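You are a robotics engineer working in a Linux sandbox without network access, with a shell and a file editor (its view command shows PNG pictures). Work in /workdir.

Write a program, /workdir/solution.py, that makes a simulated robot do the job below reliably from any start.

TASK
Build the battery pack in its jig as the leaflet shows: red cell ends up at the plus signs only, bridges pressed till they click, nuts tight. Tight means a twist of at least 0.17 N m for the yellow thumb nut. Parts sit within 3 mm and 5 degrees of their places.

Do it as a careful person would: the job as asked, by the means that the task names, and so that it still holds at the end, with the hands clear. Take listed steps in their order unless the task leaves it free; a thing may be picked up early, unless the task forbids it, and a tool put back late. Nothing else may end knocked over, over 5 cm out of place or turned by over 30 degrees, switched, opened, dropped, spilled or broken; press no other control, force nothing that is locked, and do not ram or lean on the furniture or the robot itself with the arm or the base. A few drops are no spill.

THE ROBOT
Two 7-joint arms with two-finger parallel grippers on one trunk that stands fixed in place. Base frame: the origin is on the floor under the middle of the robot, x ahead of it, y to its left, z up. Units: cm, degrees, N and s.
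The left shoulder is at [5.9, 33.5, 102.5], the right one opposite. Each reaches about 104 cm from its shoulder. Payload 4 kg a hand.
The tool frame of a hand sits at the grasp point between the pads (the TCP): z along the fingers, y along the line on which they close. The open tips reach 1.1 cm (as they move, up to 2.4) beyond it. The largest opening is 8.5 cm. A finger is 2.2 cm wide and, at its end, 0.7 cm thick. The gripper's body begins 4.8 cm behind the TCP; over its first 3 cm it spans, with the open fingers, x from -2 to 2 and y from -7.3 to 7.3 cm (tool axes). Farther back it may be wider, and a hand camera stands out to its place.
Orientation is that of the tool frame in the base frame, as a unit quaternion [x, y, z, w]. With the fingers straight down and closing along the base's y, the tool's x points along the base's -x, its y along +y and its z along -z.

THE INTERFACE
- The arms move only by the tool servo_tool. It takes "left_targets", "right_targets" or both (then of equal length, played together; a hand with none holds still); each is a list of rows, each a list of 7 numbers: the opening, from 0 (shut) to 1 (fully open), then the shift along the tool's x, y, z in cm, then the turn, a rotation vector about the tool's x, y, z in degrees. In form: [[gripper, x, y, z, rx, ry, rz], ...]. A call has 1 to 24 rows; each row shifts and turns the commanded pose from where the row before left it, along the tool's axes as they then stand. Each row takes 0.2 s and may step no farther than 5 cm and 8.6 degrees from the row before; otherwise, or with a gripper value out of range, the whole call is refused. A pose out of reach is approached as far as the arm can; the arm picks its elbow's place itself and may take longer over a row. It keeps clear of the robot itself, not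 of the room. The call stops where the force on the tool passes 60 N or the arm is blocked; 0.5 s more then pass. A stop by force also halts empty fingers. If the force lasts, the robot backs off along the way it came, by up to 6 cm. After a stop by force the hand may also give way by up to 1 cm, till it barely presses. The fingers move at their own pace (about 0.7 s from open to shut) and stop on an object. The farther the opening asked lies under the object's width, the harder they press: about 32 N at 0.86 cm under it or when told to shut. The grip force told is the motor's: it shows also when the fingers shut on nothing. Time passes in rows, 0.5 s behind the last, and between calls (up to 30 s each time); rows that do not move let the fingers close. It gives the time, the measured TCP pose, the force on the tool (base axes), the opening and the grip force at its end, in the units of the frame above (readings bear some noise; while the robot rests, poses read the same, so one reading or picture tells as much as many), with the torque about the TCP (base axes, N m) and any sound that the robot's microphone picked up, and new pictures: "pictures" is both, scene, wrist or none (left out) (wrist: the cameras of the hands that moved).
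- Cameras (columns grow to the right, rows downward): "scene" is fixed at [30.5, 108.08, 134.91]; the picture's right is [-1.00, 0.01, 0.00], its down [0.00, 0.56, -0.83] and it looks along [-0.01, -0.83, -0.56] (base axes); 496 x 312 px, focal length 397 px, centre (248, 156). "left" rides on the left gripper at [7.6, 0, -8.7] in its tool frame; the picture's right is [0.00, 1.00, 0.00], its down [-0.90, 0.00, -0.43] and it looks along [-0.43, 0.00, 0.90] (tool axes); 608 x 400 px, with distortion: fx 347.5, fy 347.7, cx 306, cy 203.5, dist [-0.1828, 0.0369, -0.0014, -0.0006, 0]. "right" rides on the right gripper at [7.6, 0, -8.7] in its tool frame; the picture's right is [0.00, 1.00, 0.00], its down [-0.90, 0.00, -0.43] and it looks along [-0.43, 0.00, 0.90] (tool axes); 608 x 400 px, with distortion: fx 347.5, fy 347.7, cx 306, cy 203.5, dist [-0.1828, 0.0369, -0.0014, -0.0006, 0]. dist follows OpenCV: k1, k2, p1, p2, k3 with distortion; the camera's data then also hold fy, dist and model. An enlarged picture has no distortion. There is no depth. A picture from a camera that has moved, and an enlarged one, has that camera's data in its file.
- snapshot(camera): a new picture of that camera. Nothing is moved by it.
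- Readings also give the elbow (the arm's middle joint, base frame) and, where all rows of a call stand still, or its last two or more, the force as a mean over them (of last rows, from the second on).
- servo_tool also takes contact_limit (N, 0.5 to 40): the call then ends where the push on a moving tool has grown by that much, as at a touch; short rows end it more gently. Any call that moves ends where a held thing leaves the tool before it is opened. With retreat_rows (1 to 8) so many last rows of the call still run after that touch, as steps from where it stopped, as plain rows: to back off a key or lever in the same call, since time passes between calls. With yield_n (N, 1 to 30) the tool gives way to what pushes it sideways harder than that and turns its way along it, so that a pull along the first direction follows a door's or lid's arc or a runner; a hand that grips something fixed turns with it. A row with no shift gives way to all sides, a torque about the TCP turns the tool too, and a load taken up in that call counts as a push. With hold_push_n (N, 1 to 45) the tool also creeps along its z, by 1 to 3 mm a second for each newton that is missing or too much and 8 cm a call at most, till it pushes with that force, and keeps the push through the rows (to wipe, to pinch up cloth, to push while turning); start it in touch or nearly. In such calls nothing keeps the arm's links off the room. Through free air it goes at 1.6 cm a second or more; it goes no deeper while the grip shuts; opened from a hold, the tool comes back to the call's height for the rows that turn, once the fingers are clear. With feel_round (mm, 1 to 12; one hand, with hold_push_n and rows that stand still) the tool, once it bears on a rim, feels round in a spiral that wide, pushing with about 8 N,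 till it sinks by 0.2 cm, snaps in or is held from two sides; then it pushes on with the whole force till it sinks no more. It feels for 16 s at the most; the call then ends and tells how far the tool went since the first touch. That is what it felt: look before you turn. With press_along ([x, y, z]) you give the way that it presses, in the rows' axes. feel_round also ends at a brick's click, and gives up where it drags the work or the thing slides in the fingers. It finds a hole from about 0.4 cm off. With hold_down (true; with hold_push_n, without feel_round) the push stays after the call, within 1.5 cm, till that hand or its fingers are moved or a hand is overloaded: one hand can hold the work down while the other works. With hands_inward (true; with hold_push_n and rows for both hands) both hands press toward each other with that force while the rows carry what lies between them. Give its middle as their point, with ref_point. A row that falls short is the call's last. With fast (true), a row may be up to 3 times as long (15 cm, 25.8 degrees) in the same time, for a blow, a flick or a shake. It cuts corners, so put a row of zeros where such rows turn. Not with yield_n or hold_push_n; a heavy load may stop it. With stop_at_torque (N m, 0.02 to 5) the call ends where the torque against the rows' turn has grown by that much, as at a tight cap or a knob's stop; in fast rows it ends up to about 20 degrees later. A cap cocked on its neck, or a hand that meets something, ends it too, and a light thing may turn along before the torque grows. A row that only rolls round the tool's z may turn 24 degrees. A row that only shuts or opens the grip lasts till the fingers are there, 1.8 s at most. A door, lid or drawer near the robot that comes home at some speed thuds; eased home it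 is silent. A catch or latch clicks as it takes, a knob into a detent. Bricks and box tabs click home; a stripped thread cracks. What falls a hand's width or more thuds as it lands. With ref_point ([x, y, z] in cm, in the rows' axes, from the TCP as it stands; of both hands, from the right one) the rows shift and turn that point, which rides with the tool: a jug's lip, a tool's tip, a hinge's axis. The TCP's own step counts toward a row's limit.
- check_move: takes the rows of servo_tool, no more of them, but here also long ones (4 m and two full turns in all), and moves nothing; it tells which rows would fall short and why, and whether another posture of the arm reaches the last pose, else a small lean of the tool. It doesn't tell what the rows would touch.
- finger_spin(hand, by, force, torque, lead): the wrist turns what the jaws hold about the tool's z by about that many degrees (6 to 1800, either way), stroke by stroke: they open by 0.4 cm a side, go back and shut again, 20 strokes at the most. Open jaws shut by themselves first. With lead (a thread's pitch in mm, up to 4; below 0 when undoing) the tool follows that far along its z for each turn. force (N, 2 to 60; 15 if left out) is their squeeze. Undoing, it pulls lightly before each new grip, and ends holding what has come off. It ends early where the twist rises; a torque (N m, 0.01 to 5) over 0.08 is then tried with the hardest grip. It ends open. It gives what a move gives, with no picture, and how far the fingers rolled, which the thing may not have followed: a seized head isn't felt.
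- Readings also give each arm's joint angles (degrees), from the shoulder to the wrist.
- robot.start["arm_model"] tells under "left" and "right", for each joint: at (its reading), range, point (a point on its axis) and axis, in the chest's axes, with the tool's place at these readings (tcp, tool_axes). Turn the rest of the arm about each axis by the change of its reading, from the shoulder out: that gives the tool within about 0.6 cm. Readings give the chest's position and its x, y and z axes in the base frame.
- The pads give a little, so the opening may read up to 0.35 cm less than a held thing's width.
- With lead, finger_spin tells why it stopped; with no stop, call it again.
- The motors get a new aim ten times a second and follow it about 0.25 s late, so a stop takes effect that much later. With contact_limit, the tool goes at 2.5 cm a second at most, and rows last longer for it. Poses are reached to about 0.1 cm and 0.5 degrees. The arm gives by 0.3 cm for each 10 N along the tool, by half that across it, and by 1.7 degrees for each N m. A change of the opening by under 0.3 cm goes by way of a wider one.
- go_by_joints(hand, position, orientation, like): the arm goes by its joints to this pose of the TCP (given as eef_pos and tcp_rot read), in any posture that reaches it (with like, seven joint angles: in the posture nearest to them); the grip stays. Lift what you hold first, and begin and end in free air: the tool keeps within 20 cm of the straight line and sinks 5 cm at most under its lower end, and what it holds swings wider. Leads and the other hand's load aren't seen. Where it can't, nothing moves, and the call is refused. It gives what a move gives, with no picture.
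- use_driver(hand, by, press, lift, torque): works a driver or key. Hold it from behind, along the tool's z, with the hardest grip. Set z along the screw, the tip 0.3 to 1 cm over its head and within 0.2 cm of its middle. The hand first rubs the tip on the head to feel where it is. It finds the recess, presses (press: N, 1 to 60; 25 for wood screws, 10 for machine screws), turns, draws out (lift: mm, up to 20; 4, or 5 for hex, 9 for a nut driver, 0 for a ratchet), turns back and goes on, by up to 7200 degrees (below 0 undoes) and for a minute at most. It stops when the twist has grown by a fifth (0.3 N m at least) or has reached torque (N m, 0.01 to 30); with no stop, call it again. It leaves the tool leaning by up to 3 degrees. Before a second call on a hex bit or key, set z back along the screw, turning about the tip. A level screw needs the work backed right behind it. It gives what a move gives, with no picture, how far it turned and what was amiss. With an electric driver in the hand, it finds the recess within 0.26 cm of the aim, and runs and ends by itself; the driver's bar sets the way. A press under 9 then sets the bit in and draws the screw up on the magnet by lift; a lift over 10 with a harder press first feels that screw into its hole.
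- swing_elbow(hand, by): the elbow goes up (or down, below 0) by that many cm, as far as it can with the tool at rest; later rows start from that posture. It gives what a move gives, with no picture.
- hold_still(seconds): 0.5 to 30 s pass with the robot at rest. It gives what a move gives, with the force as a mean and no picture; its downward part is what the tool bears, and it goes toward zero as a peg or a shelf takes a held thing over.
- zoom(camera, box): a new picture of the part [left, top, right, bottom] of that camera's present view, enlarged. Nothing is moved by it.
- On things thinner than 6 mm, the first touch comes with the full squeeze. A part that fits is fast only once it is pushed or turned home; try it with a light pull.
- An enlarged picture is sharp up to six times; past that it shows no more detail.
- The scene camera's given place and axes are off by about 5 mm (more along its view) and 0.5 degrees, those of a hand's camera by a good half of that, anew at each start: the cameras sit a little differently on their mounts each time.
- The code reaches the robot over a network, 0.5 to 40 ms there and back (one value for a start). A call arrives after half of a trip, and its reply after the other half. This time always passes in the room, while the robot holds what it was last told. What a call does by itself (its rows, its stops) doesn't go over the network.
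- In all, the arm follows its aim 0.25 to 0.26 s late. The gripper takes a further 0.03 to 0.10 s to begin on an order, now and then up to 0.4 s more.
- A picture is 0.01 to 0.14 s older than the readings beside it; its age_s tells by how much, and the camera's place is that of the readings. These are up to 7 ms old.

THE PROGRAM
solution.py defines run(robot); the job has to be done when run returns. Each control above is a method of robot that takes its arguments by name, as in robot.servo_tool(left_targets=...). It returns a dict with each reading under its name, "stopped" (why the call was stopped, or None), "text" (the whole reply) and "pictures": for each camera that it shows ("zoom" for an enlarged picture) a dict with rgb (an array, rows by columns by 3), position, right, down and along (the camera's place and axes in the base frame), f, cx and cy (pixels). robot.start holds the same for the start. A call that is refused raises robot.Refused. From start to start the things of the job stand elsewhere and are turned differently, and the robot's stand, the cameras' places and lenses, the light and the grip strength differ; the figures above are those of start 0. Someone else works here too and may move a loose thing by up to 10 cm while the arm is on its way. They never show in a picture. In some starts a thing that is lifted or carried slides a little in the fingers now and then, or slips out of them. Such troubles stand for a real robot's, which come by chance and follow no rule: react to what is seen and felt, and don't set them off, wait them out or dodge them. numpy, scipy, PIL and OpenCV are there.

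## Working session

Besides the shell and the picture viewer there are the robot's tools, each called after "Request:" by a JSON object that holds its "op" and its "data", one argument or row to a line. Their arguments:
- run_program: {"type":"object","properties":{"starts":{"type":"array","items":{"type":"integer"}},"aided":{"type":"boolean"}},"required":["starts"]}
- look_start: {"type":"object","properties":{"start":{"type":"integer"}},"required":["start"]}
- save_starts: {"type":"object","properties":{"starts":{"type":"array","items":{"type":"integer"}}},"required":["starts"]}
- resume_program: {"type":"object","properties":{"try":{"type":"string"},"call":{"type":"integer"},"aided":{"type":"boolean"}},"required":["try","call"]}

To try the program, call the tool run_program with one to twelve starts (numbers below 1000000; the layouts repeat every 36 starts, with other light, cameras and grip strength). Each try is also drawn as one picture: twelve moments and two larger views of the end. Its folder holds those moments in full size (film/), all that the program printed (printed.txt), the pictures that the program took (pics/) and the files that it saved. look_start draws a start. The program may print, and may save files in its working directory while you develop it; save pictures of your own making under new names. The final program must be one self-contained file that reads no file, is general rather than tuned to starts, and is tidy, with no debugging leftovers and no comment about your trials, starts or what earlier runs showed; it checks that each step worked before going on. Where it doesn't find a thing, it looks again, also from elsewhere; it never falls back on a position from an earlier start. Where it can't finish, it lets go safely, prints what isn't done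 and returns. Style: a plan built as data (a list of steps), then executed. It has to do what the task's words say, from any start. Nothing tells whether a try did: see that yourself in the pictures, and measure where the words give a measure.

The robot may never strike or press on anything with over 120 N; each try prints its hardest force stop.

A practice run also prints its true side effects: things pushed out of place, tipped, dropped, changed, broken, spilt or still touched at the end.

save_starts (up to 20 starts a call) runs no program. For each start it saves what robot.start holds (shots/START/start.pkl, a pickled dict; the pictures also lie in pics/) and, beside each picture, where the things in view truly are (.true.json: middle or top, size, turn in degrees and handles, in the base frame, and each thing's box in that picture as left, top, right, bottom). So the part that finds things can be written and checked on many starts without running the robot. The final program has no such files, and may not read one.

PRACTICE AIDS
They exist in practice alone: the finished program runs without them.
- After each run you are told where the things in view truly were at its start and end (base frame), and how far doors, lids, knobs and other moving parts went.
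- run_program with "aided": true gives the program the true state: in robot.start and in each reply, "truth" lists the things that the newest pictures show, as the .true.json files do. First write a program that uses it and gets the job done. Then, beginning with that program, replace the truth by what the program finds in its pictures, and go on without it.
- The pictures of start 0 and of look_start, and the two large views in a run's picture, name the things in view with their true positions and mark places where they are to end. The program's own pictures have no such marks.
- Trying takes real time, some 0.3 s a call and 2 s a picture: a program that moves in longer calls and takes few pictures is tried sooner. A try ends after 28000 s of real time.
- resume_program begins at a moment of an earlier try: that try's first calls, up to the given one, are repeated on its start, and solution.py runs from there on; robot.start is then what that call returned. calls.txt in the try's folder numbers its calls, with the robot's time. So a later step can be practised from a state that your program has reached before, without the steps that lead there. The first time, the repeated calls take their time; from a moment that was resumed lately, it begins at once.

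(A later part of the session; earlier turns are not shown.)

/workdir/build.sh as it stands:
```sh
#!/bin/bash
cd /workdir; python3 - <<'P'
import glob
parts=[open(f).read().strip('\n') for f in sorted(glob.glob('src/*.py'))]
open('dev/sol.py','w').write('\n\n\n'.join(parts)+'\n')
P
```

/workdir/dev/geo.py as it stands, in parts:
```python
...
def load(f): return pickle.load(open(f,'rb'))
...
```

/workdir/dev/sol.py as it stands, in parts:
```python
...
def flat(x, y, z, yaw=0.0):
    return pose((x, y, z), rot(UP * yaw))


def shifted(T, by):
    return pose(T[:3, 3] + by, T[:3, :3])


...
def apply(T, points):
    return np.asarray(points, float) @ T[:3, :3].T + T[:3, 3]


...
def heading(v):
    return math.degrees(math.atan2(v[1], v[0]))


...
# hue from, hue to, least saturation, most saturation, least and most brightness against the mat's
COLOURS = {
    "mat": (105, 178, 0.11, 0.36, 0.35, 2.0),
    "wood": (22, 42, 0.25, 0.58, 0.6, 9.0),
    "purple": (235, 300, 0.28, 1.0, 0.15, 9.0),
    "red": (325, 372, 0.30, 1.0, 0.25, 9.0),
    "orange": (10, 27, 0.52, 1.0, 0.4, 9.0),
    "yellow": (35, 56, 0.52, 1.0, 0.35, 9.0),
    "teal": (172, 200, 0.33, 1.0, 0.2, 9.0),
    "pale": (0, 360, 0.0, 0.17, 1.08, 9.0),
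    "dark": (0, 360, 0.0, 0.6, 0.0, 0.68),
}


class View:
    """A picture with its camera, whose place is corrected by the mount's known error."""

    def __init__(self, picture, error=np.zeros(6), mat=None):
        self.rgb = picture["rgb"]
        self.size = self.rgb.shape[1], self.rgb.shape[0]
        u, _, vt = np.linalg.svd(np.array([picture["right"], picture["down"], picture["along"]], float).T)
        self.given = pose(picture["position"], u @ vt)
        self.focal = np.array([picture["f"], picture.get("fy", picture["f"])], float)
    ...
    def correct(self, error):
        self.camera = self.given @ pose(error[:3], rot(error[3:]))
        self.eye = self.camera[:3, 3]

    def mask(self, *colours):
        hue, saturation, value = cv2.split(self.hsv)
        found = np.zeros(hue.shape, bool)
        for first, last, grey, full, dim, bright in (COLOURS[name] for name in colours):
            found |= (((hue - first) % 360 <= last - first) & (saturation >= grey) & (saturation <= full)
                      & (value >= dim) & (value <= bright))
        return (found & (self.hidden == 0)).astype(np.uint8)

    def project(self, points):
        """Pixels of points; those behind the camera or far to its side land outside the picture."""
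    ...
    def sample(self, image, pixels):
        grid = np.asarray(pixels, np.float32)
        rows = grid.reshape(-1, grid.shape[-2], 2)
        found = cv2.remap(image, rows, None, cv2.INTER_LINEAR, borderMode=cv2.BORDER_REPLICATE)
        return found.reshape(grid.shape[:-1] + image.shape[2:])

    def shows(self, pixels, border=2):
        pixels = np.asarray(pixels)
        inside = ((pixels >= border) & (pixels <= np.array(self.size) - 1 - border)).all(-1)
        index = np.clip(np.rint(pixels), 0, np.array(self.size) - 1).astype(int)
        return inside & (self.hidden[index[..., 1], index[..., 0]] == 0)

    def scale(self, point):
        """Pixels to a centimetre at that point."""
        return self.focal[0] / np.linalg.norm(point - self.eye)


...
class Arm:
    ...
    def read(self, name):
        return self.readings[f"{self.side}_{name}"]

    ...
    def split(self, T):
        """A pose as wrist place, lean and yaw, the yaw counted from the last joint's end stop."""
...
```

View /workdir/m.png

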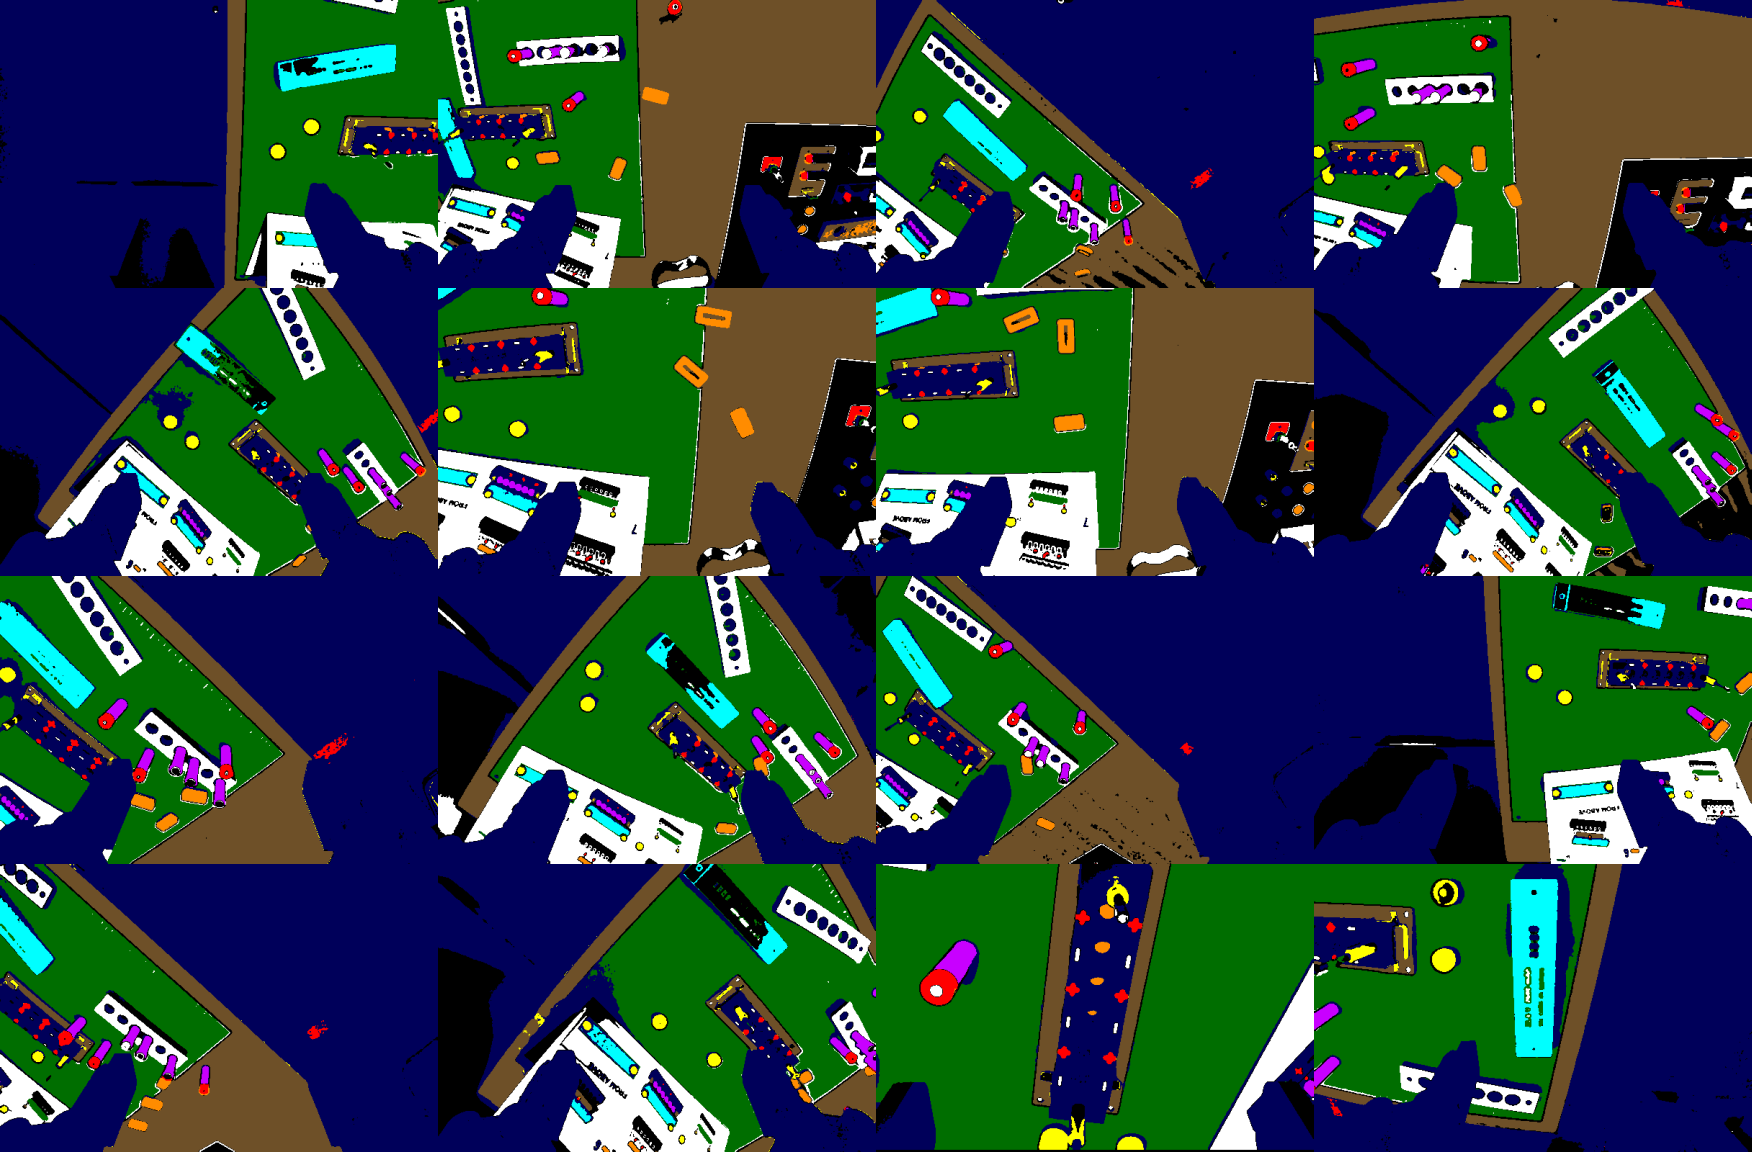

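```bash
cd /workdir; python3 - <<'E'
s=open('src/20_view.py').read()
a=s.index('COLOURS = {');b=s.index('class View')
s=s[:a]+'''COLOURS = {
    "mat": [(105, 170, 0.11, 0.36, 0.35, 2.0)],
    "wood": [(22, 44, 0.25, 0.56, 0.6, 9.0)],
    "purple": [(235, 300, 0.25, 1.0, 0.15, 9.0)],
    "red": [(325, 370, 0.28, 1.0, 0.25, 9.0)],
    "orange": [(10, 27, 0.52, 1.0, 0.3, 9.0), (10, 32, 0.62, 1.0, 0.3, 9.0), (10, 24, 0.4, 1.0, 1.5, 9.0)],
    "yellow": [(35, 58, 0.55, 1.0, 0.3, 9.0), (41, 58, 0.35, 1.0, 1.5, 9.0)],
    "teal": [(170, 200, 0.33, 1.0, 0.2, 9.0), (174, 205, 0.15, 1.0, 0.9, 9.0)],
    "pale": [(0, 360, 0.0, 0.15, 1.0, 9.0)],
    "dark": [(0, 360, 0.0, 0.6, 0.0, 0.68)],
}


'''+s[b:]
s=s.replace("in (COLOURS[name] for name in colours):","in sum((COLOURS[name] for name in colours), []):")
open('src/20_view.py','w').write(s)
E
cat > src/42_base.py <<'E'

# ---------------------------------------------------------------- finding the base, and the cameras' mounts

SIGNS = np.array([(x, y, SIGN_Z) for x in POCKETS for y in (-SIGN_Y, SIGN_Y)])
SIGN_IS_PLUS = np.repeat(PLUS, 2)


def sign_inks(view):
    """How much each pixel looks like a white minus and like a red plus."""
    red, green, blue = cv2.split(view.even)
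    return np.minimum(np.minimum(red, green), blue), red - np.maximum(green, blue)


def match_signs(view, guess):
    """The base's pose near a guess, either way round, by its row of signs; None if they aren't there."""
    blur = 0.12 * view.scale(guess[:3, 3])
    white, red = (cv2.GaussianBlur(ink, (0, 0), blur) for ink in sign_inks(view))
    between = SIGNS[:-2] + (PITCH / 2, 0, 0)
    steps = np.arange(-2.0, 2.01, 0.16)
    shifts = np.array([(x, y, 0) for x in steps for y in steps])[:, None]
    best = 0.0, None
    for yaw in np.add.outer((0, 180), np.arange(-9, 9.1, 1.5)).ravel():
        T = guess @ flat(0, 0, 0, yaw)
        signs, ground = view.project(apply(T, SIGNS) + shifts), view.project(apply(T, between) + shifts)
        reds = view.sample(red, signs[:, SIGN_IS_PLUS]) - view.sample(red, ground).mean(1, keepdims=True)
        whites = view.sample(white, signs[:, ~SIGN_IS_PLUS]) - view.sample(white, ground).mean(1, keepdims=True)
        score = np.clip(reds, -0.2, 0.3).mean(1) * np.clip(whites, -0.2, 0.4).mean(1).clip(0)
        if score.max() > best[0]:
            best = score.max(), shifted(T, shifts[score.argmax(), 0])
    return best[1] if best[0] > 0.015 else None


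def sign_middles(view, base):
    """The numbers of the signs that show whole, and the pixels of their middles."""
    inks = sign_inks(view)
    patch = np.stack(np.meshgrid(np.linspace(-0.65, 0.65, 53), np.linspace(-0.45, 0.45, 37), [0.0]), -1)[:, :, 0]
    numbers, pixels = [], []
    for number, (middle, plus) in enumerate(zip(SIGNS, SIGN_IS_PLUS)):
        for _ in range(3):
            grid = view.project(apply(base, middle + patch))
            ink = view.sample(inks[int(plus)], grid)
            low, peak = np.percentile(ink, (20, 99))
            weight = np.clip((ink - low) / max(peak - low, 0.05) - 0.4, 0, 0.3)
            middle = middle + (weight[..., None] * patch).sum((0, 1)) / max(weight.sum(), 1e-6)
        area = weight.mean() / 0.3 * 1.3 * 0.9
        rim = max(weight[:, 0].mean(), weight[:, -1].mean(), weight[0].mean(), weight[-1].mean())
        if view.shows(grid).all() and peak - low > 0.15 and 0.09 < area < 0.38 and rim < 0.04:
            numbers.append(number)
            pixels.append(view.project(apply(base, middle)))
    return numbers, np.array(pixels)


def adjust(base, errors, sightings):
    """The base's pose and each camera's mounting error that agree best with all sightings of the signs."""
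    sides = sorted({side for side, _, _, _ in sightings})

    def unpack(x):
        return shifted(base, x[:3]) @ flat(0, 0, 0, x[3]), dict(zip(sides, x[4:].reshape(-1, 6)))

    def misses(x):
        T, mounts = unpack(x)
        found = []
        for side, view, numbers, pixels in sightings:
            view.correct(mounts[side])
            found.append((view.project(apply(T, SIGNS[numbers])) - pixels).ravel() / view.scale(T[:3, 3]))
        return np.concatenate(found)

    start = np.concatenate([np.zeros(4)] + [errors[side] for side in sides])
    fit = least_squares(lambda x: np.concatenate([misses(x) / 0.02, x[4:] / 0.3]), start, loss="soft_l1")
    return *unpack(fit.x), float(np.median(np.abs(misses(fit.x))))
E
cat > src/15_parts.py <<'E'
PITCH = 2.3
POCKETS = PITCH * (np.arange(6) - 2.5)
PLUS = np.arange(6) % 2 == 0
SIGN_Y, SIGN_Z = 1.55, 3.5
E
./build.sh
cat > t.py <<'E'
import sys,pickle,glob; sys.path.insert(0,'dev')
import sol
from sol import *
np.set_printoptions(precision=3,suppress=True,linewidth=200)
for f in sorted(glob.glob('runs/012*/data.pkl')):
    d=pickle.load(open(f,'rb'))
    b=[t for t in d['truth'] if t['name']=='pack base'][0]
    G=flat(b['centre'][0]+0.7,b['centre'][1]-0.8,74.2,b['yaw']+184)
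    S=[]
    for p in d['pics']:
        if p['tag']=='basez':
            v=View(p); T=match_signs(v,G)
            if T is None: print('none'); continue
            n,px=sign_middles(v,T); S.append((p['side'],v,n,px))
    z={'left':np.zeros(6),'right':np.zeros(6)}
    B,E,r=adjust(T,z,S)
    print(f,[len(s[2]) for s in S],b['centre'],B[:3,3],round(heading(B[:3,0]),2),'res',round(r,4),E)
    for sd in z:
        B1,E1,r=adjust(T,z,[s for s in S if s[0]==sd]); print('    ',sd,B1[:3,3],round(heading(B1[:3,0]),2),round(r,4),E1[sd])
    # free sign geometry
    S0=sol.SIGNS.copy()
    def mis(x):
        T=shifted(B,x[:3])@flat(0,0,0,x[3]);o=[]
        for sd,v,n,px in S:
            v.correct(x[4:10] if sd=='left' else x[10:16]);o.append((v.project(apply(T,(S0*[x[16],x[17],1])[n]))-px).ravel()/v.scale(T[:3,3]))
        return np.concatenate(o+[x[4:16]/0.3*0.02])/0.02
    x=least_squares(mis,np.r_[0,0,0,0,E['left'],E['right'],1,1],loss='soft_l1').x
    print('     free',x[16]*2.3,x[17]*1.55,x[2]+B[2,3],np.median(abs(mis(x)))*0.02)
    d['calib']=(B,E); pickle.dump(d,open(f,'wb'))
E
python3 t.py
```

```text
runs/012_start0/data.pkl [12, 12, 12, 12, 11, 12, 11, 12, 12, 12] [45.5, 31.5, 79.9] [45.486 31.523 74.559] -90.07 res 0.0132 {'left': array([-0.067,  0.096, -0.168,  0.093,  0.071,  0.074]), 'right': array([-0.072,  0.228, -0.171,  0.034,  0.128,  0.117])}
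     left [45.485 31.506 74.474] -90.12 0.0178 [-0.044  0.102 -0.101  0.166  0.043  0.126]
     right [45.517 31.577 74.267] -90.01 0.0068 [-0.134  0.108  0.097  0.027  0.251  0.07 ]
     free 2.2956291893818737 1.5475651743468055 74.55904026960927 0.012492127024002864
runs/012_start12/data.pkl [12, 12, 12, 12, 12, 12, 12, 12, 12, 12] [61.5, -2.8, 79.9] [61.545 -2.827 74.379] -134.86 res 0.0138 {'left': array([-0.108,  0.052, -0.406,  0.027,  0.3  , -0.029]), 'right': array([-0.087, -0.095, -0.032, -0.11 ,  0.017,  0.387])}
     left [61.553 -2.799 74.494] -135.0 0.0073 [-0.081  0.117 -0.518  0.078  0.25   0.091]
     right [61.527 -2.865 74.454] -134.46 0.0075 [-0.141 -0.1   -0.103 -0.196  0.11   0.02 ]
     free 2.2701469512310406 1.530387812449878 74.37774752600451 0.013167409638618057
runs/012_start5/data.pkl [12, 12, 12, 12, 12, 12, 12, 12, 12, 12] [65.1, -6.4, 79.9] [65.107 -6.352 74.308] -135.21 res 0.0203 {'left': array([0.291, 0.035, 0.043, 0.366, 0.209, 0.324]), 'right': array([ 0.105, -0.032,  0.374,  0.049, -0.133,  0.355])}
     left [65.098 -6.295 74.583] -134.83 0.006 [ 0.278  0.042 -0.218  0.2    0.221 -0.078]
     right [65.09  -6.377 74.387] -134.85 0.0052 [ 0.078  0.043  0.3    0.131 -0.076  0.028]
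     free 2.009588437952528 1.354909989457049 74.23181838495164 0.012300092212131917
runs/012_start7/data.pkl [12, 12, 12, 12, 11, 12, 11, 12, 12, 12] [60.5, -3.5, 79.9] [60.523 -3.492 74.514] -90.11 res 0.0153 {'left': array([-0.232,  0.04 , -0.234, -0.164, -0.162,  0.023]), 'right': array([-0.009,  0.1  , -0.277, -0.056,  0.065,  0.082])}
     left [60.532 -3.521 74.396] -89.99 0.0104 [-0.235 -0.009 -0.118 -0.181 -0.151 -0.093]
     right [60.517 -3.475 74.472] -90.18 0.0042 [-0.011  0.091 -0.242 -0.042  0.067  0.159]
     free 2.306377976460038 1.5544466786996263 74.51364674565085 0.014685658048710235
```

```bash
cd /workdir; cat > t.py <<'E'
import sys,pickle,glob; sys.path.insert(0,'dev')
import sol
from sol import *
np.set_printoptions(precision=3,suppress=True,linewidth=200)
for f in sorted(glob.glob('runs/012*/data.pkl')):
    d=pickle.load(open(f,'rb'))
    B,E=d['calib']
    S=[];Z=[]
    for p in d['pics']:
        v=View(p,E[p['side']])
        if p['tag'] in('over','park'): continue
        n,px=sign_middles(v,B)
        if len(n)>=4: (Z if p['tag']=='basez' else S).append((p['side'],v,n,px))
    print(f,[len(s[2]) for s in S])
    for sd in E:
      for nm,SS in(('wide',S),('zoom',Z),('all',S+Z)):
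        ss=[s for s in SS if s[0]==sd]
        B1,E1,r=adjust(B,E,ss); print('    ',sd,nm,B1[:3,3],round(heading(B1[:3,0]),2),round(r,4),E1[sd])
      if sd=='left':
        for _,v,n,px in ss:
            e=v.ground(px,B1[2,3]+3.5)-apply(B1,SIGNS[n]); print(e.mean(0)[:2],end='')
        print()
E
python3 t.py
```

```text
runs/012_start0/data.pkl [12, 12, 12, 12, 11, 5, 12, 12, 12, 12, 12, 6, 11, 11, 10]
     left wide [45.482 31.504 74.466] -90.06 0.0134 [-0.031  0.049 -0.112  0.051  0.027  0.054]
     left zoom [45.485 31.506 74.474] -90.12 0.0178 [-0.044  0.102 -0.101  0.166  0.043  0.127]
     left all [45.483 31.505 74.474] -90.05 0.0166 [-0.057  0.068 -0.112  0.091  0.072  0.057]
[ 0.024 -0.017][-0.02  -0.025][ 0.002 -0.002][0.023 0.027][-0.029 -0.   ][-0.007 -0.003][0.015 0.015][ 0.012 -0.015][-0.017  0.011][0.029 0.   ][-0.03   0.021][-0.004 -0.005][0.027 0.01 ][-0.016 -0.008]
     right wide [45.512 31.579 74.252] -89.93 0.007 [-0.165  0.064  0.083 -0.07   0.321 -0.   ]
     right zoom [45.517 31.577 74.267] -90.01 0.0067 [-0.134  0.108  0.097  0.027  0.252  0.07 ]
     right all [45.514 31.576 74.269] -89.93 0.0076 [-0.176  0.103  0.077  0.004  0.337  0.003]
runs/012_start12/data.pkl [12, 12, 12, 12, 12, 5, 4, 12, 12, 12, 12, 12, 12, 11, 10, 9, 4]
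     left wide [61.553 -2.801 74.475] -135.06 0.007 [-0.056  0.074 -0.489 -0.011  0.209  0.137]
     left zoom [61.553 -2.799 74.494] -135.0 0.0073 [-0.081  0.117 -0.518  0.078  0.25   0.091]
     left all [61.553 -2.801 74.481] -135.06 0.0069 [-0.063  0.09  -0.498  0.025  0.218  0.144]
[-0.006 -0.015][0.001 0.01 ][0.008 0.002][0.012 0.004][-0.012  0.008][ 0.004 -0.006][ 0.01  -0.005][-0.01  -0.001][0.014 0.015][ 0.054 -0.009][ 0.005 -0.006][-0.001  0.03 ][-0.004  0.002][ 0.005 -0.006][-0.003 -0.004]
     right wide [61.524 -2.856 74.428] -135.0 0.0098 [-0.067 -0.041 -0.099 -0.089 -0.024  0.551]
     right zoom [61.527 -2.865 74.453] -134.46 0.0075 [-0.14  -0.099 -0.102 -0.194  0.109  0.021]
     right all [61.526 -2.862 74.446] -135.0 0.012 [-0.053 -0.036 -0.104 -0.079 -0.055  0.541]
runs/012_start5/data.pkl [12, 12, 12, 12, 12, 10, 12, 11, 12, 12, 12, 12, 11, 10, 6, 9]
     left wide [65.108 -6.304 74.506] -135.07 0.0114 [ 0.281 -0.078 -0.111 -0.009  0.228  0.164]
     left zoom [65.098 -6.295 74.586] -134.86 0.0059 [ 0.277  0.016 -0.215  0.15   0.221 -0.059]
     left all [65.105 -6.301 74.531] -135.09 0.01 [ 0.271 -0.041 -0.138  0.061  0.241  0.182]
[0.002 0.006][0.008 0.   ][0.014 0.01 ][ 0.009 -0.001][-0.021  0.014][ 0.003 -0.015][0.009 0.002][-0.008 -0.011][0.042 0.085][ 0.008 -0.034][0.013 0.014][-0.006  0.014][-0.008  0.009][ 0.004 -0.014][-0.011 -0.004]
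     right wide [65.09  -6.374 74.357] -135.01 0.0062 [ 0.096 -0.017  0.298  0.014 -0.093  0.168]
     right zoom [65.09  -6.377 74.387] -134.85 0.0053 [ 0.078  0.043  0.3    0.131 -0.076  0.028]
     right all [65.089 -6.376 74.373] -135.0 0.0063 [ 0.067  0.016  0.29   0.077 -0.046  0.168]
runs/012_start7/data.pkl [12, 12, 12, 12, 12, 4, 7, 11, 12, 11, 12, 12, 12, 7, 5, 8]
     left wide [60.532 -3.526 74.334] -89.99 0.0098 [-0.332  0.137 -0.08   0.122  0.026 -0.072]
     left zoom [60.532 -3.521 74.396] -89.99 0.0104 [-0.234 -0.008 -0.119 -0.181 -0.152 -0.093]
     left all [60.532 -3.524 74.36 ] -89.99 0.0122 [-0.337  0.144 -0.097  0.122  0.039 -0.061]
[0.038 0.01 ][-0.008 -0.044][-0.002 -0.004][-0.021  0.014][0.002 0.022][-0.007 -0.014][ 0.004 -0.004][ 0.014 -0.013][0.051 0.016][ 0.006 -0.021][-0.004 -0.008][-0.028  0.001][-0.002  0.017]
     right wide [60.517 -3.476 74.473] -90.02 0.0067 [ 0.045  0.04  -0.218 -0.161 -0.017 -0.051]
     right zoom [60.517 -3.475 74.472] -90.18 0.0042 [-0.011  0.091 -0.242 -0.043  0.067  0.158]
     right all [60.517 -3.475 74.47 ] -90.02 0.0082 [ 0.036  0.045 -0.211 -0.138 -0.011 -0.035]
```

```bash
cd /workdir; ls; ls src dev runs; cat build.sh; for f in src/*.py; do echo "=== $f"; cat $f; done
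```

```text
build.sh
dev
layouts.png
m.png
m2.png
pics
reach.py
runs
sheet.py
sheet_left.png
sheet_scene.png
shots
solution.py
src
start0
summ.py
summ2.py
t.py
dev:
__pycache__
geo.py
mont.py
show.py
sol.py
truth.py
xlib.py

runs:
003_start3
004_start11
005_start11
006_start11
007_start11
008_start11
009_start11
010_start11
011_start11
012_start0
012_start12
012_start5
012_start7

src:
00_head.py
10_math.py
15_parts.py
20_view.py
30_arm.py
42_base.py
#!/bin/bash
cd /workdir; python3 - <<'P'
import glob
parts=[open(f).read().strip('\n') for f in sorted(glob.glob('src/*.py'))]
open('dev/sol.py','w').write('\n\n\n'.join(parts)+'\n')
P
=== src/00_head.py
"""Builds the six-cell battery pack in its jig. Units: cm, degrees, N, s."""

import itertools
import math
from dataclasses import dataclass, field

import cv2
import numpy as np
from scipy.optimize import least_squares
from scipy.spatial.transform import Rotation
=== src/10_math.py

# ---------------------------------------------------------------- poses

UP = np.array([0.0, 0.0, 1.0])
FINGERS_DOWN = np.diag([-1.0, 1.0, -1.0])


class Trouble(Exception):
    """A step did not go as planned; it may be tried again."""


def unit(v):
    v = np.asarray(v, float)
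    return v / np.maximum(np.linalg.norm(v, axis=-1, keepdims=True), 1e-9)


def rot(vector):
    """The matrix of a rotation vector in degrees."""
    return cv2.Rodrigues(np.radians(np.asarray(vector, float)))[0]


def rotvec(matrix):
    return Rotation.from_matrix(matrix).as_rotvec(degrees=True)


def pose(place=(0, 0, 0), turn=np.eye(3)):
    T = np.eye(4)
    T[:3, :3], T[:3, 3] = turn, place
    return T


def flat(x, y, z, yaw=0.0):
    return pose((x, y, z), rot(UP * yaw))


def shifted(T, by):
    return pose(T[:3, 3] + by, T[:3, :3])


def inverse(T):
    return pose(-T[:3, :3].T @ T[:3, 3], T[:3, :3].T)


def apply(T, points):
    return np.asarray(points, float) @ T[:3, :3].T + T[:3, 3]


def turned(T, vector, about):
    """T turned by a rotation vector about a point, both in the base frame."""
    R = rot(vector)
    return pose(about + R @ (T[:3, 3] - about), R @ T[:3, :3])


def heading(v):
    return math.degrees(math.atan2(v[1], v[0]))


def bearing(degrees):
    return np.array([math.cos(math.radians(degrees)), math.sin(math.radians(degrees)), 0.0])


def wrap(angle, period=360.0):
    return (angle + period / 2) % period - period / 2


def angle_between(a, b):
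    return math.degrees(math.acos(np.clip(unit(a) @ unit(b), -1, 1)))


def swing(a, b):
    """The shortest rotation vector that takes direction a to direction b."""
    return unit(np.cross(a, b)) * angle_between(a, b)


def gap_xy(a, b):
    return float(np.hypot(a[0] - b[0], a[1] - b[1]))


def tool_turn(yaw, pitch=0.0):
    """Fingers down, the camera opposite to yaw; a pitch above 0 lifts the camera's side."""
    return rot(UP * yaw) @ FINGERS_DOWN @ rot((0, pitch, 0))
=== src/15_parts.py
PITCH = 2.3
POCKETS = PITCH * (np.arange(6) - 2.5)
PLUS = np.arange(6) % 2 == 0
SIGN_Y, SIGN_Z = 1.55, 3.5
=== src/20_view.py

# ---------------------------------------------------------------- pictures

PIXEL_MIDDLE = 0.5
MAT_RGB = np.array([0.80, 1.0, 0.88])
# hue from, hue to, least saturation, most saturation, least and most brightness against the mat's
COLOURS = {
    "mat": [(105, 170, 0.11, 0.36, 0.35, 2.0)],
    "wood": [(22, 44, 0.25, 0.56, 0.6, 9.0)],
    "purple": [(235, 300, 0.25, 1.0, 0.15, 9.0)],
    "red": [(325, 370, 0.28, 1.0, 0.25, 9.0)],
    "orange": [(10, 27, 0.52, 1.0, 0.3, 9.0), (10, 32, 0.62, 1.0, 0.3, 9.0), (10, 24, 0.4, 1.0, 1.5, 9.0)],
    "yellow": [(35, 58, 0.55, 1.0, 0.3, 9.0), (41, 58, 0.35, 1.0, 1.5, 9.0)],
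    "teal": [(170, 200, 0.33, 1.0, 0.2, 9.0), (174, 205, 0.15, 1.0, 0.9, 9.0)],
    "pale": [(0, 360, 0.0, 0.15, 1.0, 9.0)],
    "dark": [(0, 360, 0.0, 0.6, 0.0, 0.68)],
}


class View:
    """A picture with its camera, whose place is corrected by the mount's known error."""

    def __init__(self, picture, error=np.zeros(6), mat=None):
        self.rgb = picture["rgb"]
        self.size = self.rgb.shape[1], self.rgb.shape[0]
        u, _, vt = np.linalg.svd(np.array([picture["right"], picture["down"], picture["along"]], float).T)
        self.given = pose(picture["position"], u @ vt)
        self.focal = np.array([picture["f"], picture.get("fy", picture["f"])], float)
        self.centre = np.array([picture["cx"], picture["cy"]], float) - PIXEL_MIDDLE
        self.dist = np.array(picture.get("dist", np.zeros(5)), float)
        self.correct(error)
        self.hidden = np.zeros(self.rgb.shape[:2], np.uint8)
        smooth = cv2.GaussianBlur(self.rgb.astype(np.float32) / 255, (0, 0), 0.7)
        self.mat = self.mat_colour(smooth, mat)
        self.even = smooth * (MAT_RGB / self.mat).astype(np.float32)
        self.hsv = cv2.cvtColor(self.even, cv2.COLOR_RGB2HSV)

    @staticmethod
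    def mat_colour(smooth, usual):
        """The green mat's colour in this picture: the measure of its brightness and colour cast."""
        pixels = smooth[::4, ::4]
        hue, saturation, value = cv2.split(cv2.cvtColor(np.ascontiguousarray(pixels), cv2.COLOR_RGB2HSV))
        green = (hue > 65) & (hue < 162) & (saturation > 0.1) & (saturation < 0.36) & (value > 0.18)
        if green.mean() > 0.05:
            return np.median(pixels[green], axis=0)
        return np.array([0.34, 0.4, 0.33]) if usual is None else usual

    def correct(self, error):
        self.camera = self.given @ pose(error[:3], rot(error[3:]))
        self.eye = self.camera[:3, 3]

    def mask(self, *colours):
        hue, saturation, value = cv2.split(self.hsv)
        found = np.zeros(hue.shape, bool)
        for first, last, grey, full, dim, bright in sum((COLOURS[name] for name in colours), []):
            found |= (((hue - first) % 360 <= last - first) & (saturation >= grey) & (saturation <= full)
                      & (value >= dim) & (value <= bright))
        return (found & (self.hidden == 0)).astype(np.uint8)

    def project(self, points):
        """Pixels of points; those behind the camera or far to its side land outside the picture."""
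        local = (np.asarray(points, float) - self.eye) @ self.camera[:3, :3]
        depth = np.maximum(local[..., 2], np.maximum(np.hypot(local[..., 0], local[..., 1]) / 2.0, 1e-3))
        x, y = local[..., 0] / depth, local[..., 1] / depth
        k1, k2, p1, p2, k3 = self.dist
        r2 = x * x + y * y
        bulge = 1 + r2 * (k1 + r2 * (k2 + r2 * k3))
        bent = np.stack([x * bulge + 2 * p1 * x * y + p2 * (r2 + 2 * x * x),
                         y * bulge + p1 * (r2 + 2 * y * y) + 2 * p2 * x * y], -1)
        return bent * self.focal + self.centre

    def ground(self, pixels, z):
        """Where the rays of pixels meet the level z."""
        lens = np.array([[self.focal[0], 0, self.centre[0]], [0, self.focal[1], self.centre[1]], [0, 0, 1]])
        level = cv2.undistortPointsIter(np.array(pixels, float).reshape(-1, 1, 2), lens, self.dist, None, None,
                                        (cv2.TERM_CRITERIA_COUNT, 15, 0)).reshape(-1, 2)
        rays = np.column_stack([level, np.ones(len(level))]) @ self.camera[:3, :3].T
        return self.eye + rays * ((z - self.eye[2]) / np.minimum(rays[:, 2], -0.02))[:, None]

    def sample(self, image, pixels):
        grid = np.asarray(pixels, np.float32)
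        rows = grid.reshape(-1, grid.shape[-2], 2)
        found = cv2.remap(image, rows, None, cv2.INTER_LINEAR, borderMode=cv2.BORDER_REPLICATE)
        return found.reshape(grid.shape[:-1] + image.shape[2:])

    def shows(self, pixels, border=2):
        pixels = np.asarray(pixels)
        inside = ((pixels >= border) & (pixels <= np.array(self.size) - 1 - border)).all(-1)
        index = np.clip(np.rint(pixels), 0, np.array(self.size) - 1).astype(int)
        return inside & (self.hidden[index[..., 1], index[..., 0]] == 0)

    def scale(self, point):
        """Pixels to a centimetre at that point."""
        return self.focal[0] / np.linalg.norm(point - self.eye)
=== src/30_arm.py

# ---------------------------------------------------------------- the arms

MAX_GAP = 8.5
ROW_CM, ROW_DEG, ROLL_DEG, MAX_ROWS = 4.5, 8.3, 23.0, 24
CAMERA_AT = np.array([7.6, 0.0, -8.7])
CAMERA_LOOKS = unit([-0.43, 0.0, 0.90])


class Arm:
    """One arm: what it can reach, and its moves as rows for the servo."""

    def __init__(self, robot, side):
        self.robot, self.side = robot, side
        self.readings = dict(robot.start)
        model = robot.start["arm_model"][side]
        chest = pose(robot.start["chest position"], np.array(robot.start["chest axes"]).T)
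        joints = apply(chest, model["point"])
        self.shoulder = np.array([*joints[0, :2], joints[1, 2]])
        self.upper = np.linalg.norm(joints[3] - joints[1])
        self.fore = np.linalg.norm(joints[5] - joints[3])
        self.hand = np.linalg.norm(apply(chest, model["tcp"]) - joints[5])
        self.span = self.upper + self.fore - 0.6
        self.bend_limit = model["range"][5][1] - 4.0
        self.roll_sign = np.sign(np.dot(model["axis"][6], model["tool_axes"][2]))
        self.aim = self.tool
        self.opening = min(self.gap, MAX_GAP)
        self.camera_error = np.zeros(6)
        self.calibrated = False

    def read(self, name):
        return self.readings[f"{self.side}_{name}"]

    @property
    def tool(self):
        return pose(self.read("eef_pos"), Rotation.from_quat(self.read("tcp_rot")).as_matrix())

    @property
    def gap(self):
        return self.read("finger_gap")

    @property
    def force(self):
        return np.array(self.read("ft_force"))

    def wrist(self, T):
        return T[:3, 3] - self.hand * T[:3, 2]

    def elbow(self, T):
        """The elbow's highest place for this pose of the tool."""
        line = self.wrist(T) - self.shoulder
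        length = np.clip(np.linalg.norm(line), 12.0, self.upper + self.fore - 1e-3)
        along = (self.upper ** 2 - self.fore ** 2 + length ** 2) / (2 * length)
        line = unit(line)
        return self.shoulder + along * line + math.sqrt(self.upper ** 2 - along ** 2) * unit(UP - line[2] * line)

    def roll(self, T):
        """The last joint's angle about the tool's z: 0 with the camera away from the elbow."""
        forearm = T[:3, :3].T @ (self.wrist(T) - self.elbow(T))
        return -heading(forearm)

    def reaches(self, T, spare=0.0, roll_limit=152.0):
        wrist = self.wrist(T)
        if not 29.0 < np.linalg.norm(wrist - self.shoulder) <= self.span - spare + 1e-6:
            return False
        bend = angle_between(wrist - self.elbow(T), T[:3, 2])
        return 8.0 < bend < self.bend_limit and abs(self.roll(T)) < roll_limit

    def within_reach(self, T):
        """T, drawn level toward the shoulder as far as the arm's length asks for."""
        line = self.wrist(T) - self.shoulder
        excess = np.hypot(*line[:2]) - math.sqrt(max(self.span ** 2 - line[2] ** 2, 0.0))
        return shifted(T, -max(excess, 0.0) * unit(line * (1, 1, 0)))

    def split(self, T):
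        """A pose as wrist place, lean and yaw, the yaw counted from the last joint's end stop."""
        lean = swing(-UP, T[:3, 2])
        yaw = heading((rot(-lean) @ T[:3, :3] @ FINGERS_DOWN)[:, 0])
        wrist = self.wrist(T)
        stop = heading(wrist - self.shoulder)
        if T is self.aim:
            expected = 180.0 - self.roll_sign * self.read("joint angles")[6]
        else:
            expected = 180.0 - self.roll(T)
        return np.array([*wrist, *lean, stop + expected + wrap(yaw - stop - expected)])

    def join(self, state):
        R = rot(state[3:6]) @ tool_turn(state[6])
        return pose(state[:3] + self.hand * R[:, 2], R)

    def route(self, corners):
        """Poses a row apart through the corners; the wrist goes straight and never winds up."""
        states = [self.split(T) for T in corners]
        legs = []
        for a, b in zip(states, states[1:]):
            way = max(np.linalg.norm(self.join(b)[:3, 3] - self.join(a)[:3, 3]) / ROW_CM,
                      np.linalg.norm((b - a)[:3]) / (1.5 * ROW_CM))
            legs.append((a, b, way, np.linalg.norm((b - a)[3:]) / ROW_DEG))
        poses = []
        for a, b, way, turn in legs:
            rows = max(way, turn)
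            if rows < 0.01:
                continue
            ease = min(0.5 / rows, 0.5) if way > 0.4 else 0.0
            shares = np.linspace(ease / 2, 1 - ease / 2, math.ceil(rows) + 1)
            poses += [self.join(a + s * (b - a)) for s in sorted({*shares, 1.0} - {0.0})]
        return poses

    def rows(self, poses, gap):
        rows, last = [], self.aim
        for T in poses:
            step = inverse(last) @ T
            turn = rotvec(step[:3, :3])
            rolls = np.abs(step[:3, 3]).max() < 1e-6 and np.abs(turn[:2]).max() < 1e-6
            count = max(1, math.ceil(np.linalg.norm(step[:3, 3]) / (ROW_CM + 0.4)),
                        math.ceil(np.linalg.norm(turn) / (ROLL_DEG if rolls else ROW_DEG + 0.25)))
            for i in range(count):
                shift = rot(-turn * i / count) @ step[:3, 3] / count
                rows.append([round(float(v), 5) + 0.0 for v in (gap / MAX_GAP, *shift, *(turn / count))])
            last = T
        return rows

    def note(self, reply):
        self.readings.update(reply)
        return reply

    def follow(self, poses, gap=None, **options):
        """Go through the poses. Gives the last reply, with all that was heard in its text."""
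        self.opening = self.opening if gap is None else gap
        rows, texts = self.rows(poses, self.opening), []
        for first in range(0, len(rows), MAX_ROWS):
            reply = self.note(self.robot.servo_tool(
                **{f"{self.side}_targets": rows[first:first + MAX_ROWS]}, **options))
            texts.append(reply["text"])
            if reply["stopped"]:
                break
        reply["text"] = "\n".join(texts)
        miss = inverse(poses[-1]) @ self.tool
        self.arrived = np.linalg.norm(miss[:3, 3]) < 0.6 and np.linalg.norm(rotvec(miss[:3, :3])) < 2.0
        if "is now the measured one" in reply["text"] or not self.arrived and not reply["stopped"]:
            self.aim = self.tool
        elif reply["stopped"] or "hold_push_n" in options:
            nearest = min(poses, key=lambda T: np.linalg.norm(T[:3] - self.tool[:3]))
            turn = nearest[:3, :3] if "stop_at_torque" not in options else self.tool[:3, :3]
            self.aim = pose(self.tool[:3, 3], turn)
        else:
            self.aim = poses[-1]
        return reply

    def go(self, *corners, gap=None):
        reply = self.follow(self.route([self.aim, *corners]) + [corners[-1]], gap)
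        if reply["stopped"] or not self.arrived:
            raise Trouble(f"the {self.side} hand fell short: {reply['stopped'] or 'out of reach'}")
        return reply

    def grip(self, gap):
        return self.follow([self.aim], gap)

    def viewpoint(self, target, yaw, distance, pitch=0.0):
        """The tool's pose from which the hand's camera has the target in its middle."""
        R = tool_turn(yaw, pitch)
        return pose(target - R @ (CAMERA_AT + distance * CAMERA_LOOKS), R)
=== src/42_base.py

# ---------------------------------------------------------------- finding the base, and the cameras' mounts

SIGNS = np.array([(x, y, SIGN_Z) for x in POCKETS for y in (-SIGN_Y, SIGN_Y)])
SIGN_IS_PLUS = np.repeat(PLUS, 2)


def sign_inks(view):
    """How much each pixel looks like a white minus and like a red plus."""
    red, green, blue = cv2.split(view.even)
    return np.minimum(np.minimum(red, green), blue), red - np.maximum(green, blue)


def match_signs(view, guess):
    """The base's pose near a guess, either way round, by its row of signs; None if they aren't there."""
    blur = 0.12 * view.scale(guess[:3, 3])
    white, red = (cv2.GaussianBlur(ink, (0, 0), blur) for ink in sign_inks(view))
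    between = SIGNS[:-2] + (PITCH / 2, 0, 0)
    steps = np.arange(-2.0, 2.01, 0.16)
    shifts = np.array([(x, y, 0) for x in steps for y in steps])[:, None]
    best = 0.0, None
    for yaw in np.add.outer((0, 180), np.arange(-9, 9.1, 1.5)).ravel():
        T = guess @ flat(0, 0, 0, yaw)
        signs, ground = view.project(apply(T, SIGNS) + shifts), view.project(apply(T, between) + shifts)
        reds = view.sample(red, signs[:, SIGN_IS_PLUS]) - view.sample(red, ground).mean(1, keepdims=True)
        whites = view.sample(white, signs[:, ~SIGN_IS_PLUS]) - view.sample(white, ground).mean(1, keepdims=True)
        score = np.clip(reds, -0.2, 0.3).mean(1) * np.clip(whites, -0.2, 0.4).mean(1).clip(0)
        if score.max() > best[0]:
            best = score.max(), shifted(T, shifts[score.argmax(), 0])
    return best[1] if best[0] > 0.015 else None


def sign_middles(view, base):
    """The numbers of the signs that show whole, and the pixels of their middles."""
    inks = sign_inks(view)
    patch = np.stack(np.meshgrid(np.linspace(-0.65, 0.65, 53), np.linspace(-0.45, 0.45, 37), [0.0]), -1)[:, :, 0]
    numbers, pixels = [], []
    for number, (middle, plus) in enumerate(zip(SIGNS, SIGN_IS_PLUS)):
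        for _ in range(3):
            grid = view.project(apply(base, middle + patch))
            ink = view.sample(inks[int(plus)], grid)
            low, peak = np.percentile(ink, (20, 99))
            weight = np.clip((ink - low) / max(peak - low, 0.05) - 0.4, 0, 0.3)
            middle = middle + (weight[..., None] * patch).sum((0, 1)) / max(weight.sum(), 1e-6)
        area = weight.mean() / 0.3 * 1.3 * 0.9
        rim = max(weight[:, 0].mean(), weight[:, -1].mean(), weight[0].mean(), weight[-1].mean())
        if view.shows(grid).all() and peak - low > 0.15 and 0.09 < area < 0.38 and rim < 0.04:
            numbers.append(number)
            pixels.append(view.project(apply(base, middle)))
    return numbers, np.array(pixels)


def adjust(base, errors, sightings):
    """The base's pose and each camera's mounting error that agree best with all sightings of the signs."""
    sides = sorted({side for side, _, _, _ in sightings})

    def unpack(x):
        return shifted(base, x[:3]) @ flat(0, 0, 0, x[3]), dict(zip(sides, x[4:].reshape(-1, 6)))

    def misses(x):
        T, mounts = unpack(x)
        found = []
        for side, view, numbers, pixels in sightings:
            view.correct(mounts[side])
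            found.append((view.project(apply(T, SIGNS[numbers])) - pixels).ravel() / view.scale(T[:3, 3]))
        return np.concatenate(found)

    start = np.concatenate([np.zeros(4)] + [errors[side] for side in sides])
    fit = least_squares(lambda x: np.concatenate([misses(x) / 0.02, x[4:] / 0.3]), start, loss="soft_l1")
    return *unpack(fit.x), float(np.median(np.abs(misses(fit.x))))
```

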